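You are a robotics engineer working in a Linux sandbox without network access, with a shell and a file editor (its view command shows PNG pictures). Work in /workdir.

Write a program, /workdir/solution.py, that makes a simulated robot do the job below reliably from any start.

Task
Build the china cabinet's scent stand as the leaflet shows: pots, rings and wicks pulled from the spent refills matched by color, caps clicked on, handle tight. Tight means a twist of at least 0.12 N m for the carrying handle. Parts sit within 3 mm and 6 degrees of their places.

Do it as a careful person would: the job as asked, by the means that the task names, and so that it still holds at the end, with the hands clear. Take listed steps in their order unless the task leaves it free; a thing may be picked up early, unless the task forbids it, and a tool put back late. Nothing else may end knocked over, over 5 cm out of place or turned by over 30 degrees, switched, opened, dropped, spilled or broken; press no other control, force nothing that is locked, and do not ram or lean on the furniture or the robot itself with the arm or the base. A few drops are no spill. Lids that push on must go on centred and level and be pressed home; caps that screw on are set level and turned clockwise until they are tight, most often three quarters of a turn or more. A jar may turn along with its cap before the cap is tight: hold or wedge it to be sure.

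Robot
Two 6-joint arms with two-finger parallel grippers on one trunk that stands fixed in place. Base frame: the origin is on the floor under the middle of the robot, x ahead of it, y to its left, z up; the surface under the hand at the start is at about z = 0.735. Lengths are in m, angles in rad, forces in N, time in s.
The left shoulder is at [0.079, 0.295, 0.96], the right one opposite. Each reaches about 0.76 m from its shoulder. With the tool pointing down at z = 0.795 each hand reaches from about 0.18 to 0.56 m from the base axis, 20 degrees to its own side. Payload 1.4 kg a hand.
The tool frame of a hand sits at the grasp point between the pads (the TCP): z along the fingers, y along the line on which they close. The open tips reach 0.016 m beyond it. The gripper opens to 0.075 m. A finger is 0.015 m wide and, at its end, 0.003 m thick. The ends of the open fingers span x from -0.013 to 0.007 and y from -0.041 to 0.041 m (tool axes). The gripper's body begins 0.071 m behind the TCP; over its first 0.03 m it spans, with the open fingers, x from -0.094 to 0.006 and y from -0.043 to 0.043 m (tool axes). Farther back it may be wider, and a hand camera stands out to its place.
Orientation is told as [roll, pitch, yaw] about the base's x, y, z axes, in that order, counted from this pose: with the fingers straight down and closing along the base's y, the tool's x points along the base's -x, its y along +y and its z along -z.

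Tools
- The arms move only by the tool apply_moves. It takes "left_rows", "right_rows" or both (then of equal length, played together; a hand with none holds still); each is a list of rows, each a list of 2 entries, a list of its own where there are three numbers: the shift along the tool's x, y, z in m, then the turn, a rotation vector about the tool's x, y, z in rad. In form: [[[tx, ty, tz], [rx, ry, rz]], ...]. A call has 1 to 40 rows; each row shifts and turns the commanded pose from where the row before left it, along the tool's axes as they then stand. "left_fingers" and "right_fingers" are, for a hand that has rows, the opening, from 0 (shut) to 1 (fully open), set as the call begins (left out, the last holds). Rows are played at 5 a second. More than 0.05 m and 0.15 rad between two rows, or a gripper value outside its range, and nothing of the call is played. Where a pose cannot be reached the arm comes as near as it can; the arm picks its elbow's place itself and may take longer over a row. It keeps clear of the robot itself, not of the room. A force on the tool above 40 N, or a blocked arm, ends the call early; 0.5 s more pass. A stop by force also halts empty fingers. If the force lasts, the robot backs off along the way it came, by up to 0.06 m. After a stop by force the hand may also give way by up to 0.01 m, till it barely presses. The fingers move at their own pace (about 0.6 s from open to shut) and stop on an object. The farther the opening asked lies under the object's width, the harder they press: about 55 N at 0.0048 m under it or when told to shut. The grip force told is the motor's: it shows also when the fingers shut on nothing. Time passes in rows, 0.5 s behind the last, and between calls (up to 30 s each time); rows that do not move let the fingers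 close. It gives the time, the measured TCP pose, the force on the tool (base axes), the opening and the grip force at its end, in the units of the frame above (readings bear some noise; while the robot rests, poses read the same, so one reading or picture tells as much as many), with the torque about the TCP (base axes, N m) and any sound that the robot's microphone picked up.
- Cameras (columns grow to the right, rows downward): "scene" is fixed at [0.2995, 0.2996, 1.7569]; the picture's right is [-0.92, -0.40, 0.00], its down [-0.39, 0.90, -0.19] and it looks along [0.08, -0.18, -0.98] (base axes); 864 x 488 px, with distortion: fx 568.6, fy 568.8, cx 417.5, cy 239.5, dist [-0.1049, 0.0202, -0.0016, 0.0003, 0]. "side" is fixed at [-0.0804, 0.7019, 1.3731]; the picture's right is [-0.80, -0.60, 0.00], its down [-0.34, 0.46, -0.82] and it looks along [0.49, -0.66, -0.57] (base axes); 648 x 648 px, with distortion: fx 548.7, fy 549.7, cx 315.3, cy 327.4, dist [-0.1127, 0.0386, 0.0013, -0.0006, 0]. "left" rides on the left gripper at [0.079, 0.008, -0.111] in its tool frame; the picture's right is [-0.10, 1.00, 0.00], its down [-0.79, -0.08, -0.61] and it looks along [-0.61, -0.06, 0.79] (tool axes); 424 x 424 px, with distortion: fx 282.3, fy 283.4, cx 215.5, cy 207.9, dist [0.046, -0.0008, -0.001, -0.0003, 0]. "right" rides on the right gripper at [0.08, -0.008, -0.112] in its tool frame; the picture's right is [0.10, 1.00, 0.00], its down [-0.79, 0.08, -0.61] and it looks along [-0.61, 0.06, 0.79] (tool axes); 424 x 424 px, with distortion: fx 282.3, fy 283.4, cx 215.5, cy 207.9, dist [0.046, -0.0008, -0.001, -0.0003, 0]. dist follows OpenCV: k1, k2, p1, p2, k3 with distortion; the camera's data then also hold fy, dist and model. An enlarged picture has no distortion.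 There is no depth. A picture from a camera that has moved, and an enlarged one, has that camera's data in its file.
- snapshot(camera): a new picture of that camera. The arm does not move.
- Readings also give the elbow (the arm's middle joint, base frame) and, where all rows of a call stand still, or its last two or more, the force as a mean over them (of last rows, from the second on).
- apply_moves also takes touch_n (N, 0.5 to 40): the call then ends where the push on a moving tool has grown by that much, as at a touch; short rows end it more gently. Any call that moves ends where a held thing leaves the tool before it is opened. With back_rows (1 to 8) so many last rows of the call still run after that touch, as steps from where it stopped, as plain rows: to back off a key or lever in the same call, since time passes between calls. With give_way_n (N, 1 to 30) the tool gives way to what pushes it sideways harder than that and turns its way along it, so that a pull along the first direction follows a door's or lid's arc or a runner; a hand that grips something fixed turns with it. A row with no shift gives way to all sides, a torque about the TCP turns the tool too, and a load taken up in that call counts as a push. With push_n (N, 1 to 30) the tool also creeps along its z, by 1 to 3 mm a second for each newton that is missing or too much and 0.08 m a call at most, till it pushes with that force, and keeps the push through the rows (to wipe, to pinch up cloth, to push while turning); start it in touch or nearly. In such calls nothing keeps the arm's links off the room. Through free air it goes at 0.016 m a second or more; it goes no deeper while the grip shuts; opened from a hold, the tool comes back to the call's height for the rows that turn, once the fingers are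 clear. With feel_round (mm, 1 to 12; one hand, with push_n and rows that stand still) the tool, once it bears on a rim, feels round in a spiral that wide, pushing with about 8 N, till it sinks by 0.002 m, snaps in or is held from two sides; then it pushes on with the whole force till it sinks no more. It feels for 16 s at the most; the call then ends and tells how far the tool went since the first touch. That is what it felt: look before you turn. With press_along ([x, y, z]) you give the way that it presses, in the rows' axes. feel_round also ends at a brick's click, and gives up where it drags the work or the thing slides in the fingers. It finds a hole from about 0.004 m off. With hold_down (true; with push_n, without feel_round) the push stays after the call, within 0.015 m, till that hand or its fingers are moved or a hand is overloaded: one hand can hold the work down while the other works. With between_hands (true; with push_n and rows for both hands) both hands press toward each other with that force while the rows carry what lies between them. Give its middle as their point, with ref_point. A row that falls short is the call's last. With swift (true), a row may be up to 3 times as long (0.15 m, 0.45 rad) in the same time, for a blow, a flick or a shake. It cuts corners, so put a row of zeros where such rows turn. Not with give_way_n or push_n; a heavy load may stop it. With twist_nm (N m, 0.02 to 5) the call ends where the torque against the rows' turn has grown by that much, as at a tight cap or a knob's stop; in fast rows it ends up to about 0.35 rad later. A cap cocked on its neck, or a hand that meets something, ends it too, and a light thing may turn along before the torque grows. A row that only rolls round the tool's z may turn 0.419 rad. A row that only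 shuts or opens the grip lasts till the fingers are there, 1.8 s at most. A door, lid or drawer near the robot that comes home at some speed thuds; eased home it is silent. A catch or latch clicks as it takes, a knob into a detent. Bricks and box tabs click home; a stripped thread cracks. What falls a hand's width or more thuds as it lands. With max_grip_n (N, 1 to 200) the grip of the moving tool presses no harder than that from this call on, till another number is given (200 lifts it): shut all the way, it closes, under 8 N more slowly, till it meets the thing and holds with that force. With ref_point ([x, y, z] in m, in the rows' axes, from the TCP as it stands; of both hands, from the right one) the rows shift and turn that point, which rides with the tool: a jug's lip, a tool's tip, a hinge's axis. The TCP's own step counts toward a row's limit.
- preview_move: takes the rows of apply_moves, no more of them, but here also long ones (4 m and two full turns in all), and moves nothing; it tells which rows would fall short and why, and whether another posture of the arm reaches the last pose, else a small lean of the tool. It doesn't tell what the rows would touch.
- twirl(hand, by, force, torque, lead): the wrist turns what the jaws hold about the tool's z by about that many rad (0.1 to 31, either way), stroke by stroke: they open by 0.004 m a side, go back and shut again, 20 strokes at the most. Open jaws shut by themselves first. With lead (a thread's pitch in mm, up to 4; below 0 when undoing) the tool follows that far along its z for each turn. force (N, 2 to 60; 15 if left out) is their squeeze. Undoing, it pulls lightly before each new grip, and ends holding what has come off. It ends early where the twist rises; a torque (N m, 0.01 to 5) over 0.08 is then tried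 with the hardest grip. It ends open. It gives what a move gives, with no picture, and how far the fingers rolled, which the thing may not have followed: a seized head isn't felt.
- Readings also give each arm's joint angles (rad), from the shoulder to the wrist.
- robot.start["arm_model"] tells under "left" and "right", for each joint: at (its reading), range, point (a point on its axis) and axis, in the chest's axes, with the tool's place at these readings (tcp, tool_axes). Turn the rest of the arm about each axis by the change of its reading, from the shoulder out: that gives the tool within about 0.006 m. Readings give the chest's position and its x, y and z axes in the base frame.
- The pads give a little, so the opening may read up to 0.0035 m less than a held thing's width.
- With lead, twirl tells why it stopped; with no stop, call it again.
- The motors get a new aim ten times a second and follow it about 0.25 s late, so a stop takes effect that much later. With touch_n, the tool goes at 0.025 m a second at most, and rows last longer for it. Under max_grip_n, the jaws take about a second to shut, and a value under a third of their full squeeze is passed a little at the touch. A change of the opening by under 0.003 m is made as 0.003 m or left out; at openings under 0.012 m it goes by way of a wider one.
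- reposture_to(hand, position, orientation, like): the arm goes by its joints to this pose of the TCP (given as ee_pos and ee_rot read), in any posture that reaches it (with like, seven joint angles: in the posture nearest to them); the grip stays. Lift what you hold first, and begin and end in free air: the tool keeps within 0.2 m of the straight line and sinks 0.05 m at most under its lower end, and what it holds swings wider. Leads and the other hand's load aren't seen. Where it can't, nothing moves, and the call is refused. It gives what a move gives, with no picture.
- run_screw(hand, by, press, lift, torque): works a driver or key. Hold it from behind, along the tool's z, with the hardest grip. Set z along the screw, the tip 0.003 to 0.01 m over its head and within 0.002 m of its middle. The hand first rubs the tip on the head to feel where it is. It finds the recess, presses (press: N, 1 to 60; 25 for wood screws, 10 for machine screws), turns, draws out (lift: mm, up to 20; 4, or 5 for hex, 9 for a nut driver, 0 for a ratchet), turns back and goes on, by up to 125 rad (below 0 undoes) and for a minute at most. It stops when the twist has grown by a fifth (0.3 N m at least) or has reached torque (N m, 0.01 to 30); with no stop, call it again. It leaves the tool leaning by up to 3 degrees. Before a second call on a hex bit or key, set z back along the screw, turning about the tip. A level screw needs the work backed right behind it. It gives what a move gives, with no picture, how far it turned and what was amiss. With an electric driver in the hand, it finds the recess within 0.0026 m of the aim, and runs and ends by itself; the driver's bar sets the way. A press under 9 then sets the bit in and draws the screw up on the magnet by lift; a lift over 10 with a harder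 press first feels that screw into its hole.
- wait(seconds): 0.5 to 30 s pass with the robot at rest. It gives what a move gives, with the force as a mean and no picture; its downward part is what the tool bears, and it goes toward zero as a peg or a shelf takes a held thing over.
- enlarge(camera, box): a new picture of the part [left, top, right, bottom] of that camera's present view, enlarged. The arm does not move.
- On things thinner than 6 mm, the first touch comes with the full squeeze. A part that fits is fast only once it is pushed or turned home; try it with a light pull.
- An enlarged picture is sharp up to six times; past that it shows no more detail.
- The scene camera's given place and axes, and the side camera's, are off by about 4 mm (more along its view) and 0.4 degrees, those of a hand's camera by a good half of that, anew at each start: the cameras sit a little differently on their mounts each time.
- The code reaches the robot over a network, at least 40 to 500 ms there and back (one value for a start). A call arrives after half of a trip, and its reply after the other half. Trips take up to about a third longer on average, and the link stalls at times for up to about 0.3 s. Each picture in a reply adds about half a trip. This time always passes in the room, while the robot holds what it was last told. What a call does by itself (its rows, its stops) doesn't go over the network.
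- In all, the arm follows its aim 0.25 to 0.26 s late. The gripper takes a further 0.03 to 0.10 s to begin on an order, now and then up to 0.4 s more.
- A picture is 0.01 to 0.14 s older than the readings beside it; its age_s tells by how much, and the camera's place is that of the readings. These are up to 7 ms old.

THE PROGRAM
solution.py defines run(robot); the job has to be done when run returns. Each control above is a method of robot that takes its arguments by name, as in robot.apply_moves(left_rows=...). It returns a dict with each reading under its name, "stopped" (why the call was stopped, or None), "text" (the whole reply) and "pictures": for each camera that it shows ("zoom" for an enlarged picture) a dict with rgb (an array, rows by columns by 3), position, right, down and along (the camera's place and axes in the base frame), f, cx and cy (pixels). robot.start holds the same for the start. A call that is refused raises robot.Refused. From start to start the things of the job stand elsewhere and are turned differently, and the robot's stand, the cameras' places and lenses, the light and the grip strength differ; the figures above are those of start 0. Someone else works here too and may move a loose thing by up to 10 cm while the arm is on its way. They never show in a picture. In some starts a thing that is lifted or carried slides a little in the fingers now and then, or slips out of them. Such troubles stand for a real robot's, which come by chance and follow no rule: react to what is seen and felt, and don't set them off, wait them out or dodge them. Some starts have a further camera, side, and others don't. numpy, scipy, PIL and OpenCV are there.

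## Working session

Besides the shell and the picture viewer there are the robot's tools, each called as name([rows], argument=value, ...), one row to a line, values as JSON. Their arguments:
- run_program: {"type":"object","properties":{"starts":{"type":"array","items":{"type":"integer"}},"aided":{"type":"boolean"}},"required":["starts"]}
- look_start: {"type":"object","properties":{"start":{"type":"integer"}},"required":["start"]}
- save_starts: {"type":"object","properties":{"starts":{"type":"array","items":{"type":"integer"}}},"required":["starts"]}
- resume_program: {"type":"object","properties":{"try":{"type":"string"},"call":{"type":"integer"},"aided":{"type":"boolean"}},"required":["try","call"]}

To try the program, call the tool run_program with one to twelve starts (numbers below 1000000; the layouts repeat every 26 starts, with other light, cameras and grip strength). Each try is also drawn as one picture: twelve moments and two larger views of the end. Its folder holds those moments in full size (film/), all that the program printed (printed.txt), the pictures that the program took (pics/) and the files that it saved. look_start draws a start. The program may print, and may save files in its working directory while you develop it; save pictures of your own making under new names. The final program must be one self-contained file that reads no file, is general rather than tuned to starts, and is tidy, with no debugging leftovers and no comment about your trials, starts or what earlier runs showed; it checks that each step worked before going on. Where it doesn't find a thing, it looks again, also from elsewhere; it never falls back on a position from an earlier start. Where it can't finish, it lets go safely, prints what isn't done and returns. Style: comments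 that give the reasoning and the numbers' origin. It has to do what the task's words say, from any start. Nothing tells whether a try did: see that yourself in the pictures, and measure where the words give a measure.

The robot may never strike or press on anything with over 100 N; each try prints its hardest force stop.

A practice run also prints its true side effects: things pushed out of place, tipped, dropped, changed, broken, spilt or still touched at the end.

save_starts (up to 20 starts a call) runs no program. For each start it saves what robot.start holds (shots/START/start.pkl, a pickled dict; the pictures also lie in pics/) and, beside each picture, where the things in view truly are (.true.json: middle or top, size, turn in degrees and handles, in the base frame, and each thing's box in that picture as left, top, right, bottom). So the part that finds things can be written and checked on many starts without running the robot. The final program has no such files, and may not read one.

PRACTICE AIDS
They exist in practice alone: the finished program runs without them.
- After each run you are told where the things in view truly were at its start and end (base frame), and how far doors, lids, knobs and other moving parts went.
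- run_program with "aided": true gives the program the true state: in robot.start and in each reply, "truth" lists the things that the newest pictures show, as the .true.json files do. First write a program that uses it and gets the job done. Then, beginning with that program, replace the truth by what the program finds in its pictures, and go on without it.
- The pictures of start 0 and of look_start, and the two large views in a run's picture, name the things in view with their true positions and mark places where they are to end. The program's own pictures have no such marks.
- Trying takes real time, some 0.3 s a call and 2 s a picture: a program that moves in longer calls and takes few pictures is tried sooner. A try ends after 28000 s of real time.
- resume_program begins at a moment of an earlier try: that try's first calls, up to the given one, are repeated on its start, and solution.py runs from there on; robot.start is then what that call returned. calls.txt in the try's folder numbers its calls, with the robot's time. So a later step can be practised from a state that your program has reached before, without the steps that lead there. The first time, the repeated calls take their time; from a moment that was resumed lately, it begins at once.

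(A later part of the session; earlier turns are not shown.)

View /workdir/pics/m1.png

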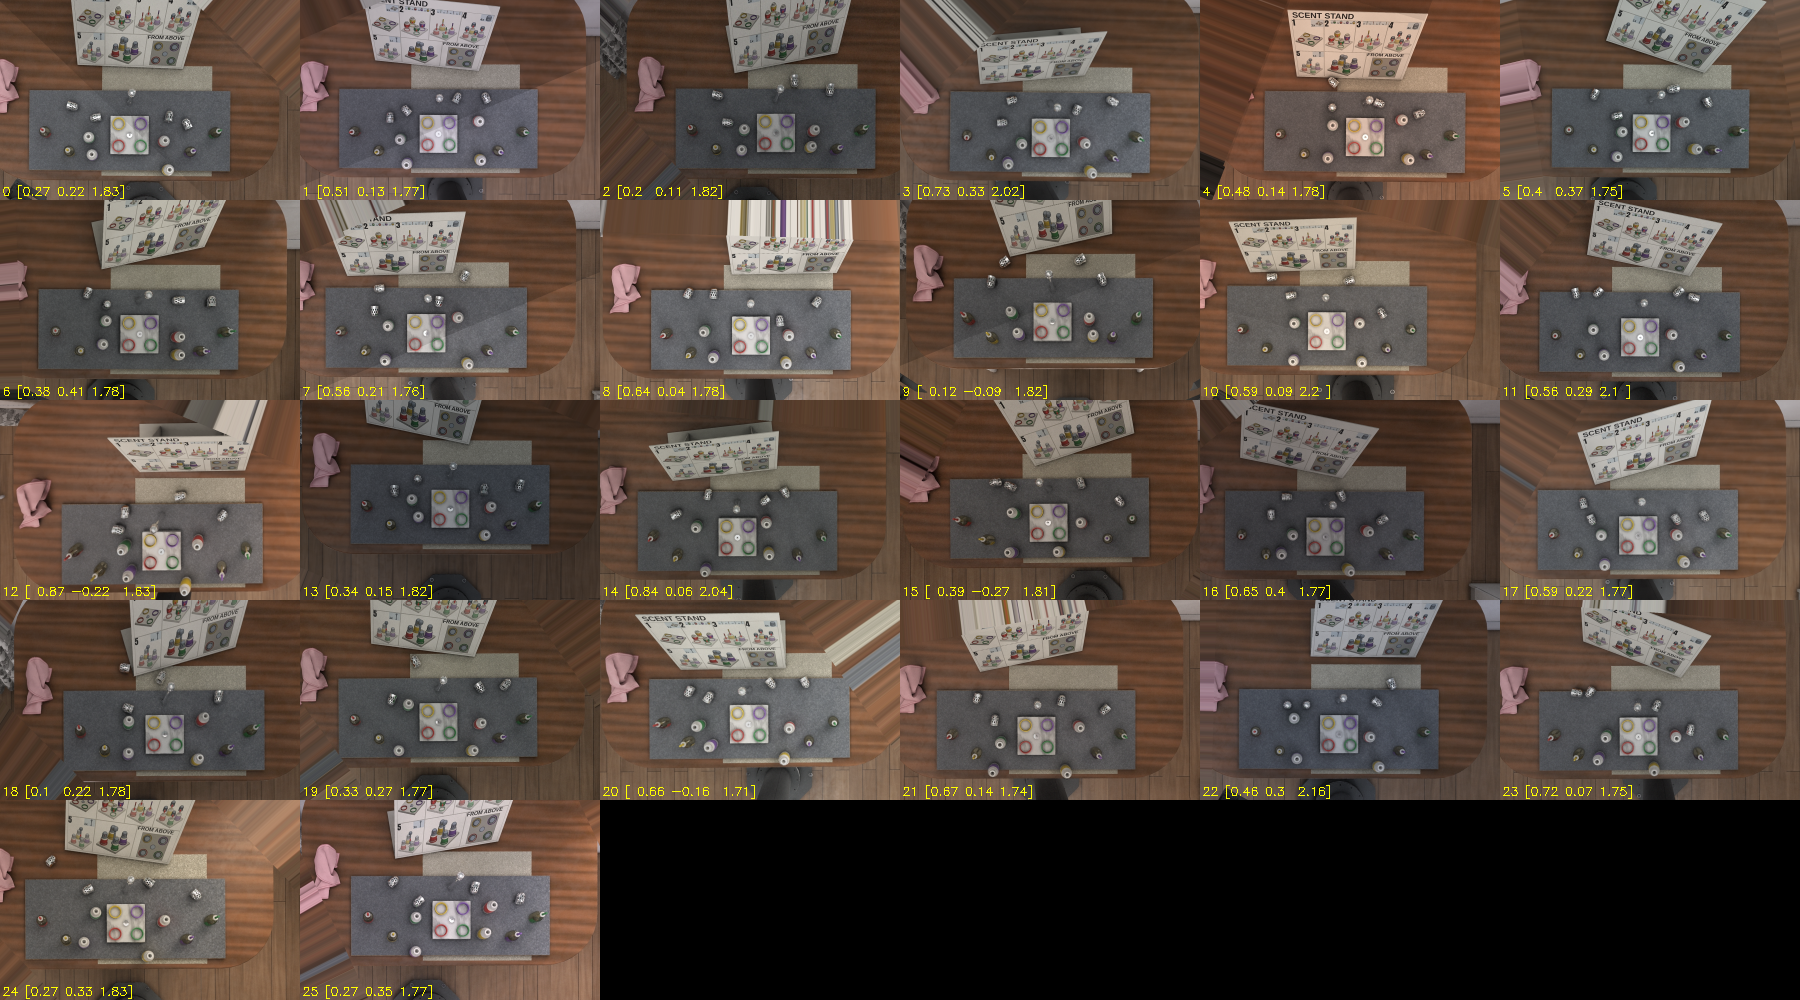

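```bash
cd /workdir && wc -l src/*.py dev/*.py && cat src/a_base.py src/b_models.py
```

```text
   322 src/a_base.py
   115 src/b_models.py
   153 src/c_room.py
   216 src/d_arm.py
    39 src/e_sight.py
   354 src/f_job.py
    45 dev/aid.py
    42 dev/base.py
    25 dev/e1.py
     7 dev/e10.py
    44 dev/e11.py
    23 dev/e12.py
    39 dev/e2.py
    43 dev/e3.py
    25 dev/e4.py
    27 dev/e5.py
    30 dev/e6.py
    28 dev/e7.py
     7 dev/e8.py
    18 dev/e9.py
    57 dev/g1.py
    31 dev/g2.py
    49 dev/g3.py
    31 dev/kin.py
    14 dev/lay.py
    15 dev/mock.py
    16 dev/mont.py
    40 dev/ov.py
    11 dev/p1.py
    10 dev/p10.py
    10 dev/p2.py
    12 dev/p3.py
    16 dev/p4.py
     7 dev/p5.py
     4 dev/p6.py
    14 dev/p7.py
    15 dev/p8.py
    14 dev/p9.py
    10 dev/show.py
     6 dev/sv.py
    61 dev/v2.py
    34 dev/vis.py
    48 dev/xb.py
  2127 total
import copy
from itertools import product

import cv2
import numpy as np
from scipy.spatial import ConvexHull
from scipy.spatial.distance import cdist
from scipy.spatial.transform import Rotation

# ------------------------------------------------------------------ geometry

EYE = np.eye(3)
UP = EYE[2]
ZERO = np.zeros(3)
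MM = 0.001
DEG = np.pi / 180
FINGERS_DOWN = np.diag([-1.0, 1.0, -1.0])


def turn(vector):
    return cv2.Rodrigues(np.asarray(vector, float))[0]


def turn_of(matrix):
    return Rotation.from_matrix(matrix).as_rotvec()


def norm(v):
    return np.linalg.norm(v, axis=-1)


def unit(v):
    v = np.asarray(v, float)
    return v / (norm(v)[..., None] + 1e-12)


def cross(a, b):
    a, b = np.asarray(a, float), np.asarray(b, float)
    return a.take((1, 2, 0), -1) * b.take((2, 0, 1), -1) - a.take((2, 0, 1), -1) * b.take((1, 2, 0), -1)


def flat(v):
    return np.array([v[0], v[1], 0.0])


def heading(angle):
    return np.array([np.cos(angle), np.sin(angle), 0.0])


def angle_between(a, b):
    return np.arctan2(norm(cross(a, b)), np.dot(a, b))


def swing(a, b):
    """The shortest rotation that takes direction a to direction b."""
    axis = cross(a, b)
    if norm(axis) < 1e-9:
        axis = cross(a, EYE[np.argmin(np.abs(a))])
    return turn(unit(axis) * angle_between(a, b))


class Pose:
    def __init__(self, p=ZERO, R=EYE):
        self.p, self.R = np.array(p, float), np.array(R, float)

    def __matmul__(self, other):
        return Pose(self.p + self.R @ other.p, self.R @ other.R)

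    def __call__(self, points):
        return self.p + np.asarray(points, float) @ self.R.T

    def __add__(self, shift):
        return Pose(self.p + shift, self.R)

    @property
    def z(self):
        return self.R[:, 2]

    def back(self, distance):
        return Pose(self.p - distance * self.z, self.R)

    def spun(self, angle):
        return Pose(self.p, self.R @ turn(UP * angle))

    def inv(self):
        return Pose(-self.p @ self.R, self.R.T)

    def moved(self, twist, pivot):
        """Turned about the pivot by twist[3:], then shifted by twist[:3]."""
        Q = turn(twist[3:])
        return Pose(pivot + Q @ (self.p - pivot) + twist[:3], Q @ self.R)

    def since(self, other):
        """The twist about its own origin that takes `other` here."""
        return np.r_[self.p - other.p, turn_of(self.R @ other.R.T)]


def hand_down(yaw, lean=0.0):
    """Tool axes, fingers down; the camera is behind as seen along `yaw`, and a
    positive lean points the fingers forward (camera low, housing high)."""
    return turn(UP * yaw) @ turn([0, -lean, 0]) @ FINGERS_DOWN


# ---------------------------------------------------------------- kinematics
# Link lengths are read off robot.start["arm_model"]. Joint order here: heading,
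# shoulder, elbow, wrist pitch, wrist swing, roll; signs are the same for both arms.

SHOULDER_OUT, UPPER_ARM, FOREARM = 0.020, 0.264, float(np.hypot(0.245, 0.060))
FOREARM_BEND = float(np.arctan2(0.060, 0.245))
WRIST, HAND, HAND_OFFSET = 0.074, 0.1664, 0.0439
# The joints' ranges, less a reserve; the elbow stays bent, as a straight arm is singular.
Q_LOW = np.array([-2.4, -1.2, 0.42, -1.47, -1.45, -2.0])
Q_HIGH = np.array([2.4, 2.0, 2.85, 1.47, 1.45, 2.0])
JOINT_SWEEP = np.array([0.5, 0.55, 0.4, 0.26, 0.18, 0.14])  # m that the hand may move per rad


def forward(base, q):
    """Tool pose, and a point and the axis of each joint."""
    out, side = heading(q[0]), heading(q[0] + np.pi / 2)

    def along(angle):
        return out * np.sin(angle) + UP * np.cos(angle)

    pitch = q[1] + q[2] + q[3]
    shoulder = base + SHOULDER_OUT * out
    elbow = shoulder + UPPER_ARM * along(q[1])
    wrist = elbow + FOREARM * along(q[1] + q[2] - FOREARM_BEND)
    hub = wrist + WRIST * along(pitch)
    x0 = along(pitch + np.pi / 2)
    z = np.cos(q[4]) * along(pitch) - np.sin(q[4]) * side
    x = np.cos(q[5]) * x0 + np.sin(q[5]) * cross(z, x0)
    tool = Pose(hub + HAND * z + HAND_OFFSET * x, np.stack([x, cross(z, x), z], 1))
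    return tool, np.array([base, shoulder, elbow, wrist, hub, hub]), np.array([UP, side, side, side, x0, z])


def inverse(base, tool):
    """Joint angles for a tool pose, whatever their ranges; None if it is too far."""
    x, z = tool.R[:, 0], tool.z
    hub = tool.p - HAND * z - HAND_OFFSET * x - base
    head = np.arctan2(hub[1], hub[0])
    out, side = heading(head), heading(head + np.pi / 2)
    pitch = np.arctan2(z @ out, z[2]) % (2 * np.pi)
    r, h = hub @ out - SHOULDER_OUT - WRIST * np.sin(pitch), hub[2] - WRIST * np.cos(pitch)
    cosine = (r * r + h * h - UPPER_ARM ** 2 - FOREARM ** 2) / (2 * UPPER_ARM * FOREARM)
    if abs(cosine) > 1:
        return None
    bend = np.arccos(cosine)
    shoulder = np.arctan2(r, h) - np.arctan2(FOREARM * np.sin(bend), UPPER_ARM + FOREARM * cosine)
    x0 = out * np.cos(pitch) - UP * np.sin(pitch)
    return np.array([head, shoulder, bend + FOREARM_BEND, pitch - shoulder - bend - FOREARM_BEND,
                     -np.arcsin(np.clip(z @ side, -1, 1)), np.arctan2(x @ cross(z, x0), x @ x0)])


def jacobian(base, q):
    tool, points, axes = forward(base, q)
    return np.vstack([cross(axes, tool.p - points).T, axes.T])


def awkwardness(q):
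    """A posture's cost: near the joints' ends, or with the wrist twisted."""
    slack = np.minimum(q - Q_LOW, Q_HIGH - q)
    return 10 * (np.maximum(0.35 - slack, 0) ** 2).sum() + 0.12 * q[4] ** 2 + 0.08 * q[5] ** 2


# ------------------------------------------------------------------ pictures


class View:
    """A picture with its camera."""

    def __init__(self, picture, pose=None):
        self.rgb = picture["rgb"]
        self.height, self.width = self.rgb.shape[:2]
        self.smooth = cv2.GaussianBlur(self.rgb.astype(np.float32), (0, 0), 0.7)
        u, _, vt = np.linalg.svd(np.stack([picture[k] for k in ("right", "down", "along")], 1))
        self.pose = pose or Pose(picture["position"], u @ vt)
        self.f = np.array([picture["f"], picture.get("fy", picture["f"])])
        self.centre = np.array([picture["cx"], picture["cy"]])
        self.dist = np.array(picture.get("dist", np.zeros(5)), float)

    def placed(self, pose):
        other = copy.copy(self)
        other.pose = pose
        return other

    def depth(self, points):
        return (np.asarray(points) - self.pose.p) @ self.pose.z

    def pixel(self, points):
        local = (np.asarray(points) - self.pose.p) @ self.pose.R
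        xy = local[..., :2] / np.maximum(local[..., 2:], 0.005)
        r2 = np.minimum((xy * xy).sum(-1, keepdims=True), 1.5)
        k1, k2, p1, p2 = self.dist[:4]
        skew = np.array([p2, p1])
        return self.centre + self.f * (xy * (1 + k1 * r2 + k2 * r2 * r2 + 2 * (xy @ skew)[..., None]) + r2 * skew)

    def inside(self, points, border=3):
        uv = self.pixel(points)
        limit = np.array([self.width, self.height]) - 1 - border
        return ((uv > border) & (uv < limit)).all(-1) & (self.depth(points) > 0.02)

    def ray(self, uv):
        K = np.array([[self.f[0], 0, self.centre[0]], [0, self.f[1], self.centre[1]], [0, 0, 1]])
        xy = cv2.undistortPoints(np.asarray(uv, float).reshape(1, 1, 2), K, self.dist)[0, 0]
        return unit(self.pose.R @ np.r_[xy, 1])

    def on_plane(self, uv, z):
        d = self.ray(uv)
        return self.pose.p + d * (z - self.pose.p[2]) / d[2]

    def sample(self, uv, image=None):
        uv = uv.astype(np.float32)
        return cv2.remap(self.smooth if image is None else image, uv[..., 0], uv[..., 1],
                         cv2.INTER_LINEAR, borderMode=cv2.BORDER_REPLICATE)

    def box_round(self, points, least=72):
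        """A square box for enlarge that holds the points, within the picture."""
        uv = self.pixel(np.reshape(points, (-1, 3)))
        size = int(np.clip(np.ptp(uv, axis=0).max() + 2, least, min(self.width, self.height)))
        corner = np.clip((uv.min(0) + uv.max(0) - size) / 2, 0, [self.width - size, self.height - size]).astype(int)
        return [int(v) for v in (*corner, *(corner + size))]


# --------------------------------------------------------------- edge fitting
# A model's edges are rows of 12: point, tangent, a direction across the edge, and
# the change of colour expected in that direction (zeros: any change).

BRIGHTER = np.ones(3) / 3
ANY = ZERO
# Hues as the cameras show them; only the direction away from grey is used.
HUES = {name: unit(np.array(rgb, float) - np.mean(rgb)) for name, rgb in
        {"red": (170, 45, 40), "yellow": (195, 160, 40), "green": (50, 125, 60), "purple": (120, 75, 160)}.items()}


def edge_rows(points, tangents, across, change):
    return np.hstack([np.broadcast_to(a, np.shape(points)) for a in (points, tangents, across, change)])


def posed_edges(edges, pose):
    return np.hstack([pose(edges[:, :3]), edges[:, 3:6] @ pose.R.T, edges[:, 6:9] @ pose.R.T, edges[:, 9:]])


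def spokes(n):
    a = np.linspace(0, 2 * np.pi, n, endpoint=False)
    return np.stack([np.cos(a), np.sin(a), 0 * a], 1)


def edge_normals(view, edges):
    points = edges[:, :3]
    uv = view.pixel(points)
    normal = unit(view.pixel(points + 1e-4 * edges[:, 3:6]) - uv)[:, ::-1] * [1, -1]
    outward = ((view.pixel(points + 1e-4 * edges[:, 6:9]) - uv) * normal).sum(1)
    return uv, normal * np.where(outward < 0, -1, 1)[:, None]


def seek_edges(view, edges, reach):
    """How far along its normal each edge lies in the picture, and whether it was found."""
    uv, normal = edge_normals(view, edges)
    steps = np.arange(-reach - 1, reach + 1.01, 0.5)
    line = uv[:, None] + normal[:, None] * steps[None, :, None]
    along = (normal[:, ::-1] * [-1, 1])[:, None]
    profile = (view.sample(line - along) + view.sample(line) + view.sample(line + along)) / 3
    slope, steps, change = profile[:, 2:] - profile[:, :-2], steps[1:-1], edges[:, None, 9:]
    # Edges of any polarity are capped, so that a glint does not outbid a nearer, faint outline.
    strength = np.where(change.any(2), (slope * change).sum(2), norm(slope) / np.sqrt(3))
    peak = np.zeros(strength.shape, bool)
    peak[:, 1:-1] = (strength[:, 1:-1] >= strength[:, :-2]) & (strength[:, 1:-1] >= strength[:, 2:])
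    merit = np.where(change.any(2), strength, np.sqrt(np.abs(strength))) * peak * np.exp(-0.5 * (steps / reach) ** 2)
    k, i = np.clip(merit.argmax(1), 1, len(steps) - 2), np.arange(len(uv))
    a, b, c = strength[i, k - 1], strength[i, k], strength[i, k + 1]
    offset = steps[k] + 0.25 * np.clip((a - c) / np.minimum(a - 2 * b + c, -1e-6), -2, 2)
    return uv, normal, offset, peak[i, k] & (b > 2.0)  # 2 grey levels a pixel is above the grain


class Fit:
    """Fits a rigid model to one or more views.

    model(eye) gives the edges that face an eye (in the model's frame); shown(view, points)
    tells which points nothing else hides. `spread` is the prior's covariance, or its six
    deviations, for a twist about `pivot`; `reaches` are the search ranges in pixels.
    """

    def __init__(self, views, model, pose, spread, reaches, pivot=None, shown=None, start=None):
        views = views if isinstance(views, list) else [views]
        pivot = pose.p if pivot is None else pivot
        spread = np.asarray(spread, float)
        prior = np.linalg.inv(np.diag(spread ** 2) if spread.ndim == 1 else spread)
        twist = np.zeros(6) if start is None else np.array(start, float)
        self.information, self.hits, self.count = np.zeros((6, 6)), 0, 0
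        for reach in reaches:
            now = pose.moved(twist, pivot)
            blocks = [self.linearise(v, model, now, pivot + twist[:3], reach, shown) for v in views]
            J, miss = np.vstack([b[0] for b in blocks]), np.concatenate([b[1] for b in blocks])
            step = np.zeros(6)
            for scale in (reach, reach / 2, reach / 4, reach / 4):
                weight = 1 / (1 + ((miss - J @ step) / max(scale, 0.6)) ** 2) ** 2
                self.information = (J.T * weight) @ J
                step = np.linalg.solve(self.information + prior, (J.T * weight) @ miss - prior @ twist)
            twist = np.r_[twist[:3] + step[:3], turn_of(turn(step[3:]) @ turn(twist[3:]))]
            self.hits, self.count = int((np.abs(miss - J @ step) < 0.9).sum()), sum(b[2] for b in blocks)
        self.twist, self.pose = twist, pose.moved(twist, pivot)
        self.covariance = np.linalg.inv(self.information + prior)
        self.share = self.hits / max(self.count, 12)

    @staticmethod
    def linearise(view, model, pose, pivot, reach, shown):
        edges = posed_edges(model(pose.inv()(view.pose.p)), pose)
        edges = edges[view.inside(edges[:, :3])]
        if shown and len(edges):
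            edges = edges[shown(view, edges[:, :3])]
        if not len(edges):
            return np.zeros((0, 6)), np.zeros(0), 0
        uv, normal, offset, found = seek_edges(view, edges, reach)
        points = edges[:, :3]
        G = np.stack([((view.pixel(points + 1e-5 * e) - uv) * normal).sum(1) * 1e5 for e in EYE], 1)
        return np.hstack([G, cross(points - pivot, G)])[found], offset[found], len(edges)


def spreads(shift, rotation):
    return np.r_[np.broadcast_to(shift, 3), np.broadcast_to(rotation, 3)]


# --------------------------------------------------------------------- models
# Sizes were measured from enlarged pictures of the parts. Heights are in the base frame.

TABLE_Z, MAT_Z, PLATE_Z = 0.735, 0.743, 0.759
PLATE_HALF, RING_OUT, RING_TOP = 0.0745, 0.043, 0.0072
MAT_HALF = np.array([0.16, 0.40])
# The leaflet: origin mid-way along its lower edge, leaning back along x.
LEAFLET_HALF, LEAFLET_RISE = 0.2125, np.array([0.140, 0, 0.268])
LEAFLET_SKIN = np.array([share * LEAFLET_RISE + [0, y, 0] for share in np.linspace(0, 1, 31) ** 1.3
                         for y in np.linspace(-LEAFLET_HALF, LEAFLET_HALF, 43)])
RING_CORNERS = {"red": (-1, 1), "yellow": (1, 1), "green": (-1, -1), "purple": (1, -1)}


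def stand_edges(eye, corners=RING_CORNERS):
    """Rings (outer wall, chamfer, inner wall) and the plate's far edges; origin on the plate."""
    out, e = [], spokes(40)
    for colour, corner in corners.items():
        for radius, z, sign, low, high in ((0.0245, RING_TOP, -1, -99, -0.05), (0.0245, 0, -1, 0.05, 99),
                                           (0.0198, 0, 1, -99, -0.05), (0.0214, RING_TOP, 1, 1.0, 99),
                                           (0.0198, 0.0053, 1, 0.05, 0.7)):
            points = np.r_[corner, 0] * RING_OUT + radius * e + z * UP
            facing = ((eye - points) * e).sum(1) / max(eye[2] - z, 0.005)
            out.append(edge_rows(points, cross(UP, e), e, sign * HUES[colour])[(facing > low) & (facing < high)])
    for e in spokes(4):
        if eye @ e < PLATE_HALF:
            along = cross(UP, e)
            out.append(edge_rows(PLATE_HALF * e + np.linspace(-0.068, 0.068, 30)[:, None] * along, along, e, -BRIGHTER))
    return np.vstack(out)


def finger_edges(eye):
    """Outline of the fully open fingers as the hand's camera sees it (tool frame, mm)."""
    inner = np.array([(-8.9, 37.6, 12), (-14.6, 37.3, 4), (-20.4, 37.3, -4), (-26.2, 37.45, -12)]) * MM
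    outer = np.array([(6, 40.55, 12), (6, 41.6, 6), (6, 42.65, 0), (6, 47.3, -18), (6, 49.85, -24),
                      (6, 52.35, -30), (6, 54.9, -36), (6, 57.4, -42)]) * MM
    tip = np.array([(5.5, y, 15.4) for y in (38.3, 38.5, 38.7)]) * MM
    out = []
    for side in (-1, 1):
        for points, across in ((inner, -side * EYE[1]), (outer, side * EYE[1]), (tip, UP)):
            points = points * [1, side, 1]
            out.append(edge_rows(points, unit(np.gradient(points, axis=0)), across, BRIGHTER))
    return np.vstack(out)


class Solid:
    """A turned part: (radius, height) in mm from its foot up, and its visible circles as
    (radius, height, direction of its surface's normal in degrees above level)."""

    def __init__(self, profile, circles=()):
        self.r, self.z = np.array(profile, float).T * MM
        self.circles = [(r * MM, z * MM, a * DEG) for r, z, a in circles]
        self.height, self.radius = self.z[-1], self.r.max()
        # Points on its skin, about 5 mm apart, for when it is an obstacle.
        levels = np.linspace(0, self.height, int(self.height / 0.005) + 2)
        rings = [*zip(np.interp(levels, self.z, self.r), levels), (self.r[0] / 2, 0), (self.r[-1] / 2, self.height)]
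        self.skin = np.vstack([r * spokes(int(r * 1200) + 3) + z * UP for r, z in rings])

    def distance(self, points):
        z = points[:, 2]
        return np.hypot(np.maximum(norm(points[:, :2]) - np.interp(z, self.z, self.r), 0), z - np.clip(z, 0, self.height))

    def holds(self, points, margin=0.0):
        z = points[..., 2]
        return ((norm(points[..., :2]) < np.interp(z, self.z, self.r) + margin)
                & (z > self.z[0] - margin) & (z < self.height + margin))

    def hides(self, eye, points, margin=0.0, gap=0.0):
        """Which points the part hides from the eye (all in its own frame)."""
        ray = eye - points
        length, middle = norm(ray), UP * (self.z[0] + self.height) / 2
        nearest = ((middle - points) * ray).sum(1) / length
        size = np.hypot(self.radius, self.height - middle[2]) + margin
        ahead = np.clip(nearest[:, None] + size * np.linspace(-1, 1, 48), gap, length[:, None])
        return self.holds(points[:, None] + unit(ray)[:, None] * ahead[..., None], margin).any(1)

    def outline(self, eye, spacing=2 * MM):
        """The two grazing lines of each conical stretch."""
        out, far, toward = [], max(norm(eye[:2]), 1e-6), np.arctan2(eye[1], eye[0])
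        for r0, z0, r1, z1 in zip(self.r, self.z, self.r[1:], self.z[1:]):
            length = np.hypot(r1 - r0, z1 - z0)
            slope = (r1 - r0) / max(z1 - z0, 1e-6)
            cosine = (r0 + slope * (eye[2] - z0)) / far
            if abs(cosine) < 1 and length > 0.6 * spacing:
                n = int(round(length / spacing))
                share = (np.arange(n)[:, None] + 0.5) / n
                for e in (heading(toward + np.arccos(cosine)), heading(toward - np.arccos(cosine))):
                    a, b = r0 * e + z0 * UP, r1 * e + z1 * UP
                    out.append(edge_rows(a + share * (b - a), unit(b - a), e - slope * UP, ANY))
        return out

    def edges(self, eye):
        out = self.outline(eye)
        for r, z, tilt in self.circles:
            e = spokes(max(12, int(r * 2000)))
            points = r * e + z * UP
            facing = (unit(eye - points) * (e * np.cos(tilt) + UP * np.sin(tilt))).sum(1) > 0.1
            out.append(edge_rows(points, cross(UP, e), e, ANY)[facing])
        edges = np.vstack(out + [np.zeros((0, 12))])
        return edges[~self.hides(eye, edges[:, :3], -0.25 * MM, 1.5 * MM)]


POT = Solid([(19, 0), (19, 8), (20.2, 12), (21.3, 17), (21.6, 27), (21.4, 36), (20.5, 42.2), (17.1, 51.3),
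             (12.45, 51.31), (12.45, 60.3)],
            [(19, 0, 0), (19, 8.1, 0), (20.5, 42.2, 0), (17.1, 51.3, 60), (12.45, 51.3, 40), (12.45, 60.3, 90),
             (7.5, 60.3, 90)])
FLASK = [(18.5, 0), (20.7, 3), (20.7, 30), (19.3, 36), (16, 41), (12, 45), (9.6, 49), (9.6, 61)]
BOTTLE = Solid(FLASK, [(9.6, 61, 90)])
REFILL = Solid(FLASK + [(3.5, 61.01), (3.5, 85)], [(9.6, 61, 90), (3.5, 85, 90)])
WICK = Solid([(3.5, 0), (3.5, 80)], [(3.5, 80, 90), (3.5, 0, 0)])
STUD = Solid([(11.5, 0), (11.5, 2), (2.5, 2.01), (2.5, 15)])
CAP = Solid([(16.5, 0), (16.5, 2), (15.7, 4), (15.7, 24), (14.8, 31), (12, 37), (7, 41), (1, 42)], [(16.5, 0, -30)])
HANDLE = Solid([(11, 0), (11, 2.5), (8.5, 8), (7, 13), (5.5, 25), (4.2, 45), (5, 60), (5.9, 86), (4, 92.5), (6.5, 98),
                (13, 104), (14.3, 108), (14.3, 120), (12, 125), (6.5, 129), (1, 130)], [(11, 0, 0)])
```

```bash
cd /workdir && cat src/c_room.py src/d_arm.py
```

```text
# ------------------------------------------------------------------ clearances
# The room is a cloud of surface points; a hand is a few convex pieces.

BEVELS = unit([d for d in np.ndindex(3, 3, 3) if d != (1, 1, 1)] - np.ones(3))


class Convex:
    def __init__(self, corners):
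        self.corners = np.array(corners, float) * MM
        facets = np.unique(ConvexHull(self.corners).equations[:, :3].round(3), axis=0)
        self.normals = np.vstack([unit(facets), BEVELS])
        self.extent = (self.corners @ self.normals.T).max(0)
        # Points on its skin, about 1 cm apart, for when it is the obstacle.
        grid = np.stack(np.meshgrid(*[np.linspace(a, b, int((b - a) / 0.01) + 2) for a, b in
                                      zip(self.corners.min(0), self.corners.max(0))]), -1).reshape(-1, 3)
        self.skin = np.vstack([self.corners, grid[np.abs(self.distance(grid) + 0.002) < 0.005]])

    def distance(self, points):
        """Never more than the true distance; negative inside."""
        return (points @ self.normals.T - self.extent).max(-1)

    def hides(self, eye, points, margin):
        """Which lines from the eye to the points pass through it."""
        slope, room = (points - eye) @ self.normals.T + 1e-12, self.extent + margin - self.normals @ eye
        cut = room / slope
        return np.where(slope < 0, cut, 0).max(1) < np.minimum(np.where(slope > 0, cut, 1).min(1), 1)


def block(xs, ys, zs):
    return [(x, y, z) for x in xs for y in ys for z in zs]


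def drum(x, radius, zs):
    return [(x + radius * e[0], radius * e[1], z) for e in spokes(8) for z in zs]


# Tool frame, mm. A finger's y counts outward from its pad.
FINGER = [Convex(block((-6, 6.5), (0, 3.5), [16]) + block((-26, 6.5), (0, 8), [-12])),
          Convex(block((-26, 6.5), (0, 8), [-12]) + block((-50, 6.5), (0, 20), [-42])),
          Convex(block((-50, 6.5), (0, 20), [-42]) + block((-88, 6.5), (0, 27), (-58, -71)))]
HOUSING = [Convex(block((-94, 6.5), (-46, 46), (-68, -88))),
           Convex(drum(-44, 33, (-88, -198)) + block([-90], (-20, 20), (-88, -112))),
           Convex(block((-15, 80), (-12, 12), (-119, -132))),
           Convex(block((73, 101), (-20, 20), (-105, -136)))]


FINGER_CORNERS = np.unique(np.vstack([c.corners for c in FINGER]), axis=0)
HOUSING_CORNERS = np.vstack([c.corners for c in HOUSING])
LINK_RADIUS = 0.042
DECK = Convex(block((-150, 165), (-435, 435), (700, 828)))  # the robot's own, triangulated in two cameras


def whole_hand(finger, housing, opening):
    finger = finger + [0, opening / 2, 0]
    return np.vstack([finger, finger * [1, -1, 1], housing])


def link_points(base, q):
    """Points along the upper arm, the forearm, the wrist and the wrist's motor."""
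    _, points, axes = forward(base, q)
    knots = np.vstack([points[1:5], points[4] - 0.065 * axes[4]])
    return np.vstack([np.linspace(a, b, n) for a, b, n in zip(knots, knots[1:], (8, 8, 3, 3))])


class Thing:
    """A part; its frame has its origin at the foot and z along its axis."""

    def __init__(self, solid, pose, colour=None):
        self.solid, self.pose, self.colour = solid, pose, colour

    @property
    def middle(self):
        return self.pose(UP * self.solid.height / 2)

    @property
    def upright(self):
        return self.pose.z[2] > 0.9


class Room:
    def __init__(self):
        self.stand = self.mat = self.leaflet = None
        self.loose, self.built = [], []  # things on the table, and on the stand

    @property
    def things(self):
        return self.loose + self.built

    def ring(self, colour):
        return self.stand @ Pose(np.r_[RING_CORNERS[colour], 0] * RING_OUT)

    def ground(self, points, margin=0.0):
        """Height of the table, the mat or the rings under the points."""
        def over(pose, half):
            return (np.abs(pose.inv()(points)[..., :2]) < half + margin).all(-1)

        return np.where(over(self.stand, PLATE_HALF), PLATE_Z + RING_TOP,
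                        np.where(over(self.mat, MAT_HALF), MAT_Z, TABLE_Z))


class Space:
    """What one arm has to keep clear of."""

    FAR = 0.03  # gaps are not told apart beyond this

    def __init__(self, room, arm, without=(), other=True):
        self.room, self.arm = room, arm
        cloud = [t.pose(t.solid.skin) for t in room.things if t not in without]
        cloud += [room.stand(STUD.skin)] + ([room.leaflet(LEAFLET_SKIN)] if room.leaflet else [])
        self.cloud = np.vstack(cloud + ([arm.other.skin()] if other else []))

    def gap(self, q, tool, opening, load=None):
        """The least distance from the arm, and from a load (solid, pose in the tool), to anything."""
        local = tool.inv()(self.cloud)
        near = local[(np.abs(local - [0, 0, -0.09]) < [0.135, opening / 2 + 0.075, 0.135]).all(1)]
        folded = np.c_[near[:, 0], np.abs(near[:, 1]) - opening / 2, near[:, 2]]
        corners = tool(whole_hand(FINGER_CORNERS, HOUSING_CORNERS, opening))
        links = link_points(self.arm.base, q)[5:]
        high = self.cloud[self.cloud[:, 2] > links[:, 2].min() - LINK_RADIUS - self.FAR]
        gaps = [c.distance(folded) for c in FINGER] + [c.distance(near) for c in HOUSING]
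        gaps += [corners[:, 2] - self.room.ground(corners, 0.005), DECK.distance(corners),
                 cdist(links, high) - LINK_RADIUS, links[:, 2] - PLATE_Z - LINK_RADIUS]
        if load:
            solid, held = load
            skin = (tool @ held)(solid.skin[::3])
            gaps += [solid.distance(held.inv()(local)), skin[:, 2] - self.room.ground(skin, 0.005), DECK.distance(skin)]
        return min(g.min(initial=self.FAR) for g in gaps)

    def route(self, start, goal, opening, load):
        """A clear way between two postures, as joint angles close together: the straight one,
        else one that swings up or in at either end. None if there is none."""
        def gap(q):
            return self.gap(q, self.arm.true_at(q), opening, load)

        ends = [min(gap(q) - MM, 0.02) for q in (start, goal)]
        chance = np.random.default_rng(0)
        for trial in range(150):
            size = min(0.12 * trial, 0.45)
            detour = size * (np.array([0, -0.9, 0.3, 0.2, 0, 0])
                             + chance.normal(size=(2, 6)) * min(trial / 12, 1) * [0.5, 0.5, 0.8, 0.8, 0.4, 0.4])
            knots = np.clip([start, start + detour[0], goal + detour[1], goal], Q_LOW, Q_HIGH)
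            knots[0] = start
            for _ in range(2):  # cut the corners, as the arm will
                inner = np.stack([0.8 * knots[:-1] + 0.2 * knots[1:], 0.2 * knots[:-1] + 0.8 * knots[1:]], 1)
                knots = np.vstack([start, inner.reshape(-1, 6), goal])
            travelled = np.r_[0, np.cumsum(np.abs(np.diff(knots, axis=0)) @ JOINT_SWEEP + 1e-9)]
            at = np.linspace(0, travelled[-1], int(travelled[-1] / 0.02) + 2)
            way = np.stack([np.interp(at, travelled, column) for column in knots.T], 1)
            # The gap asked for grows from what the ends have to 2 cm.
            wanted = np.minimum(np.minimum(ends[0] + 0.12 * at, ends[1] + 0.12 * at[::-1]), 0.02 if trial < 80 else 0.01)
            if all(gap(way[i]) >= wanted[i] for i in chance.permutation(len(way))):
                return way
        return None
# ------------------------------------------------------------------- the arms

FULL_OPENING = 0.075
# What the readings miss, as 16 numbers: six joint offsets, the sag of four joints (rad per
# N m of their load), a shift of the whole arm, and a turn of the camera on its mount.
ERROR_MEAN = np.r_[np.zeros(6), 0.0005, 0.003, 0.002, 0.0005, np.zeros(6)]
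ERROR_SPREAD = np.r_[np.array([1, 1, 1.2, 2.5, 2.5, 3]) * DEG, 0.0007, 0.0012, 0.002, 0.0015,
                     [8 * MM] * 3, [0.25 * DEG] * 3]
UNEXPLAINED = np.diag(spreads(0.7 * MM, 0.15 * DEG) ** 2)  # what that model leaves over
LINK_WEIGHTS = np.array([15, 10, 5, 4, 7.0])  # N; rough ones do, the sag figures take up their scale
STIFFNESS = np.array([80, 80, 80, 10, 10, 10.0])


class Trouble(Exception):
    """A step did not go as planned."""


class Arm:
    """One arm: its readings, where it truly is, and its moves. Poses are true ones unless
    they are called `read` or `aim` (the commanded pose)."""

    def __init__(self, robot, name):
        self.robot, self.name, self.other = robot, name, None
        self.side = 1 if name == "left" else -1
        self.base = np.array(robot.start["arm_model"][name]["point"][0]) * [1, 1, 0] + robot.start["chest position"]
        self.errors, self.covariance = ERROR_MEAN.copy(), np.diag(ERROR_SPREAD ** 2)
        self.local = np.zeros(6)  # what the last picture showed beyond those errors
        self.thing = self.held = None  # what it holds, and that thing's pose in the tool
        self.take(robot.start)
        self.aim, self.adrift = self.read, False
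        self.wide = View(robot.start["pictures"][name])
        self.mount = self.read.inv() @ self.wide.pose

    def take(self, reply):
        name, sign = self.name, -self.side
        self.read = Pose(reply[name + "_ee_pos"],
                         Rotation.from_euler("xyz", reply[name + "_ee_rot"]).as_matrix() @ FINGERS_DOWN)
        j = reply[name + "_joint angles"]
        self.q = np.array([sign * j[0], j[1], j[3], j[4], sign * (j[5] - np.pi / 2), sign * j[6]])
        self.force = np.array(reply[name + "_wrist_force"])
        self.torque = np.array(reply[name + "_ft_torque"])
        self.width, self.reply = reply[name + "_width"], reply

    def call(self, control, **arguments):
        try:
            reply = getattr(self.robot, control)(**arguments)
        except self.robot.Refused as refusal:
            raise Trouble(f"{control} was refused: {refusal}")
        self.take(reply)
        self.other.take(reply)
        return reply

    # ---- where the hand truly is

    def loads(self, q):
        """The torque of the arm's weight on each joint."""
        tool, points, axes = forward(self.base, q)
        centres = np.vstack([(points[1:4] + points[2:5]) / 2, points[4], points[4] + 0.07 * tool.z])
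        beyond = np.triu(np.ones((4, 5))) * LINK_WEIGHTS
        moments = beyond @ centres - beyond.sum(1)[:, None] * points[1:5]
        return (cross(moments, -UP) * axes[1:5]).sum(1)

    def joint_errors(self, q):
        return self.errors[:6] + np.r_[0, self.errors[6:10] * self.loads(q), 0]

    def true_at(self, q):
        return forward(self.base + self.errors[10:13], q + self.joint_errors(q))[0]

    @property
    def modelled(self):
        return self.read.moved(self.true_at(self.q).since(forward(self.base, self.q)[0]), self.read.p)

    @property
    def pose(self):
        pose = self.modelled
        return pose.moved(self.local, pose.p)

    @property
    def camera(self):
        """The camera in the tool frame."""
        return Pose(R=turn(self.errors[13:])) @ self.mount

    @property
    def load(self):
        return self.thing and (self.thing.solid, self.held)

    def joints_for(self, target, reserve=0.0):
        """Joint readings at which the hand truly is at the target, or None."""
        q = inverse(self.base + self.errors[10:13], target)
        if q is None or (q < Q_LOW - 0.2).any() or (q > Q_HIGH + 0.2).any():
            return None
        q = q - self.joint_errors(q)
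        return q if (q >= Q_LOW + reserve).all() and (q <= Q_HIGH - reserve).all() else None

    def skin(self, tool=None, opening=None):
        """Points on the arm and its load, as it stands or with the tool elsewhere."""
        q, tool = (self.q, self.pose) if tool is None else (self.joints_for(tool), tool)
        hand = whole_hand(*(np.vstack([c.skin for c in part]) for part in (FINGER, HOUSING)), opening or self.width)
        links = (link_points(self.base, q)[:, None] + LINK_RADIUS * BEVELS).reshape(-1, 3)
        return np.vstack([tool(hand), links] + ([(tool @ self.held)(self.thing.solid.skin)] if self.thing else []))

    def look(self, points=None, least=72):
        """A picture of the hand's camera, enlarged round the points if there are any."""
        pose = self.pose @ self.camera
        if points is None:
            return View(self.robot.snapshot(camera=self.name)["pictures"][self.name], pose)
        box = self.wide.placed(pose).box_round(points, least)
        return View(self.robot.enlarge(camera=self.name, box=box)["pictures"]["zoom"], pose)

    def hides(self, view, points, margin=MM):
        """Which points this hand hides in a view."""
        to_tool = self.pose.inv()
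        eye, points = to_tool(view.pose.p), to_tool(points)
        hidden = [c.hides(eye, points, margin) for c in HOUSING[:2]]
        for side in (-1, 1):
            mirror, pad = np.array([1, side, 1]), np.array([0, self.width / 2, 0])
            hidden += [c.hides(eye * mirror - pad, points * mirror - pad, margin) for c in FINGER]
        return np.any(hidden, 0)

    def find_fingers(self, views):
        """Corrects the camera's place on the hand. In the mean of several pictures the room
        blurs away and the open fingers stay sharp."""
        mean = self.wide.placed(self.mount)
        mean.smooth = np.mean([v.smooth for v in views], 0)
        fit = Fit(mean, finger_edges, Pose(), spreads(6 * MM, 0.23 * DEG), (12, 8, 5, 3, 2))
        if fit.share > 0.6:
            self.mount = self.mount + -fit.twist[:3]
        return fit.share > 0.6

    def locate(self, view, model, pose, shown=None, start=None):
        """Finds the hand from a picture of a model whose pose is known, learns from that,
        and returns the view with its camera put right (None if the model wasn't seen)."""
        tool, joints = self.modelled, jacobian(self.base, self.q)
        J = np.hstack([joints, joints[:, 1:5] * self.loads(self.q), np.eye(6)[:, :3], np.vstack([0 * EYE, tool.R])])
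        view = view.placed(tool @ self.camera)
        prior = J @ self.covariance @ J.T + UNEXPLAINED
        blur = np.sqrt(np.trace(prior[3:, 3:])) * view.f[0]
        reaches = (12, 8, 5, 3, 2, 2) if blur > 4 else (6, 4, 3, 2)
        fit = Fit(view, model, pose, prior, reaches, tool.p, shown, start and start(view, tool.p))
        if fit.hits < 30 or fit.share < 0.4:
            return None
        # The model seeming to move one way is the hand having moved the other way.
        true = pose @ fit.pose.inv() @ tool
        gain = self.covariance @ J.T @ np.linalg.inv(prior)
        self.errors = self.errors + gain @ true.since(tool)
        self.covariance = self.covariance - gain @ (prior - fit.covariance) @ gain.T
        camera = true @ tool.inv() @ view.pose
        self.local = (camera @ self.camera.inv()).since(self.modelled)
        return view.placed(camera)

    # ---- moves

    def play(self, aims, opening=None, **options):
        """Plays commanded poses as rows; returns the last reply's text."""
        if opening is not None:
            options[self.name + "_fingers"] = float(np.clip(opening / FULL_OPENING, 0, 1))
        for first in range(0, len(aims), 40):
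            poses = [self.aim] + aims[first:first + 40]
            steps = [a.inv() @ b for a, b in zip(poses, poses[1:])]
            rows = [[step.p.tolist(), turn_of(step.R).tolist()] for step in steps]
            reply = self.call("apply_moves", **{self.name + "_rows": rows}, **options)
            self.aim = poses[-1]
            if reply["stopped"] or "out of reach" in reply["text"]:
                self.aim, self.adrift = self.read, True
                raise Trouble(f"the {self.name} arm stopped: {reply['stopped'] or 'out of reach'}")
        return reply["text"]

    def line(self, aim, step=0.02):
        """Commanded poses from the present one straight to `aim`, eased at both ends."""
        twist = aim.since(self.aim)
        n = int(np.ceil(max(norm(twist[:3]) / step, norm(twist[3:]) / min(8 * step, 0.09), 1e-6)))
        shares = (1 - np.cos(np.pi * np.arange(1, n + 1) / n)) / 2
        return [self.aim.moved(twist * s, self.aim.p) for s in shares]

    def follow(self, way, pace=1.0):
        """Runs along joint angles at up to 0.2 m/s and 0.65 rad/s."""
        poses = [forward(self.base, q)[0] for q in way]
        steps = np.array([b.since(a) for a, b in zip(poses, poses[1:])])
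        rows = np.r_[0, np.cumsum(np.maximum(norm(steps[:, :3]) / 0.04, norm(steps[:, 3:]) / 0.13) / pace + 1e-9)]
        n = int(rows[-1]) + 4
        speeds = np.minimum(np.minimum(np.arange(n) + 1, n - np.arange(n)), 4.0)
        at = np.cumsum(speeds) / speeds.sum() * rows[-1]
        way = np.stack([np.interp(at, rows, column) for column in np.transpose(way)], 1)
        # The command stands a little off the readings; that offset fades along the way.
        offset = self.aim.since(poses[0])
        aims = [forward(self.base, q)[0] for q in way]
        self.play([aim.moved(offset * (1 - (i + 1) / n), aim.p) for i, aim in enumerate(aims)])
        self.local = np.zeros(6)

    def go(self, target, step=0.02, **options):
        return self.play(self.line(self.aim.moved(target.since(self.pose), self.aim.p), step), **options)

    def shift(self, vector, step=0.02, **options):
        return self.play(self.line(self.aim + vector, step), **options)

    def settle(self, target, within=0.6 * MM, point=ZERO, tries=6):
        """In free air: nudges the command until a point of the tool is at its target.
        Friction leaves about 1 mm after each move, so this may take a few."""
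        for _ in range(tries):
            now = self.pose
            miss, twist = target(point) - now(point), target.since(now)[3:]
            if norm(miss * [1, 1, 0.4]) < within and norm(twist) < 0.8 * DEG:
                break
            self.play(self.line(self.aim.moved(np.r_[0.75 * miss, 0.7 * twist], self.aim(point)), 0.004))

    def grip(self, opening, **options):
        return self.play([self.aim], opening, **options)

    def straining(self, rest, force, point):
        """The command under which the soft joints, kept at `rest`, push a point of the tool
        with just this force. Merely aiming deeper would also push sideways and twist."""
        torques = jacobian(self.base, self.q).T @ np.r_[force, cross(self.read.R @ point, force)]
        strained = forward(self.base, self.q + torques / STIFFNESS)[0]
        return rest.moved(strained.since(forward(self.base, self.q)[0]), rest.p)
```

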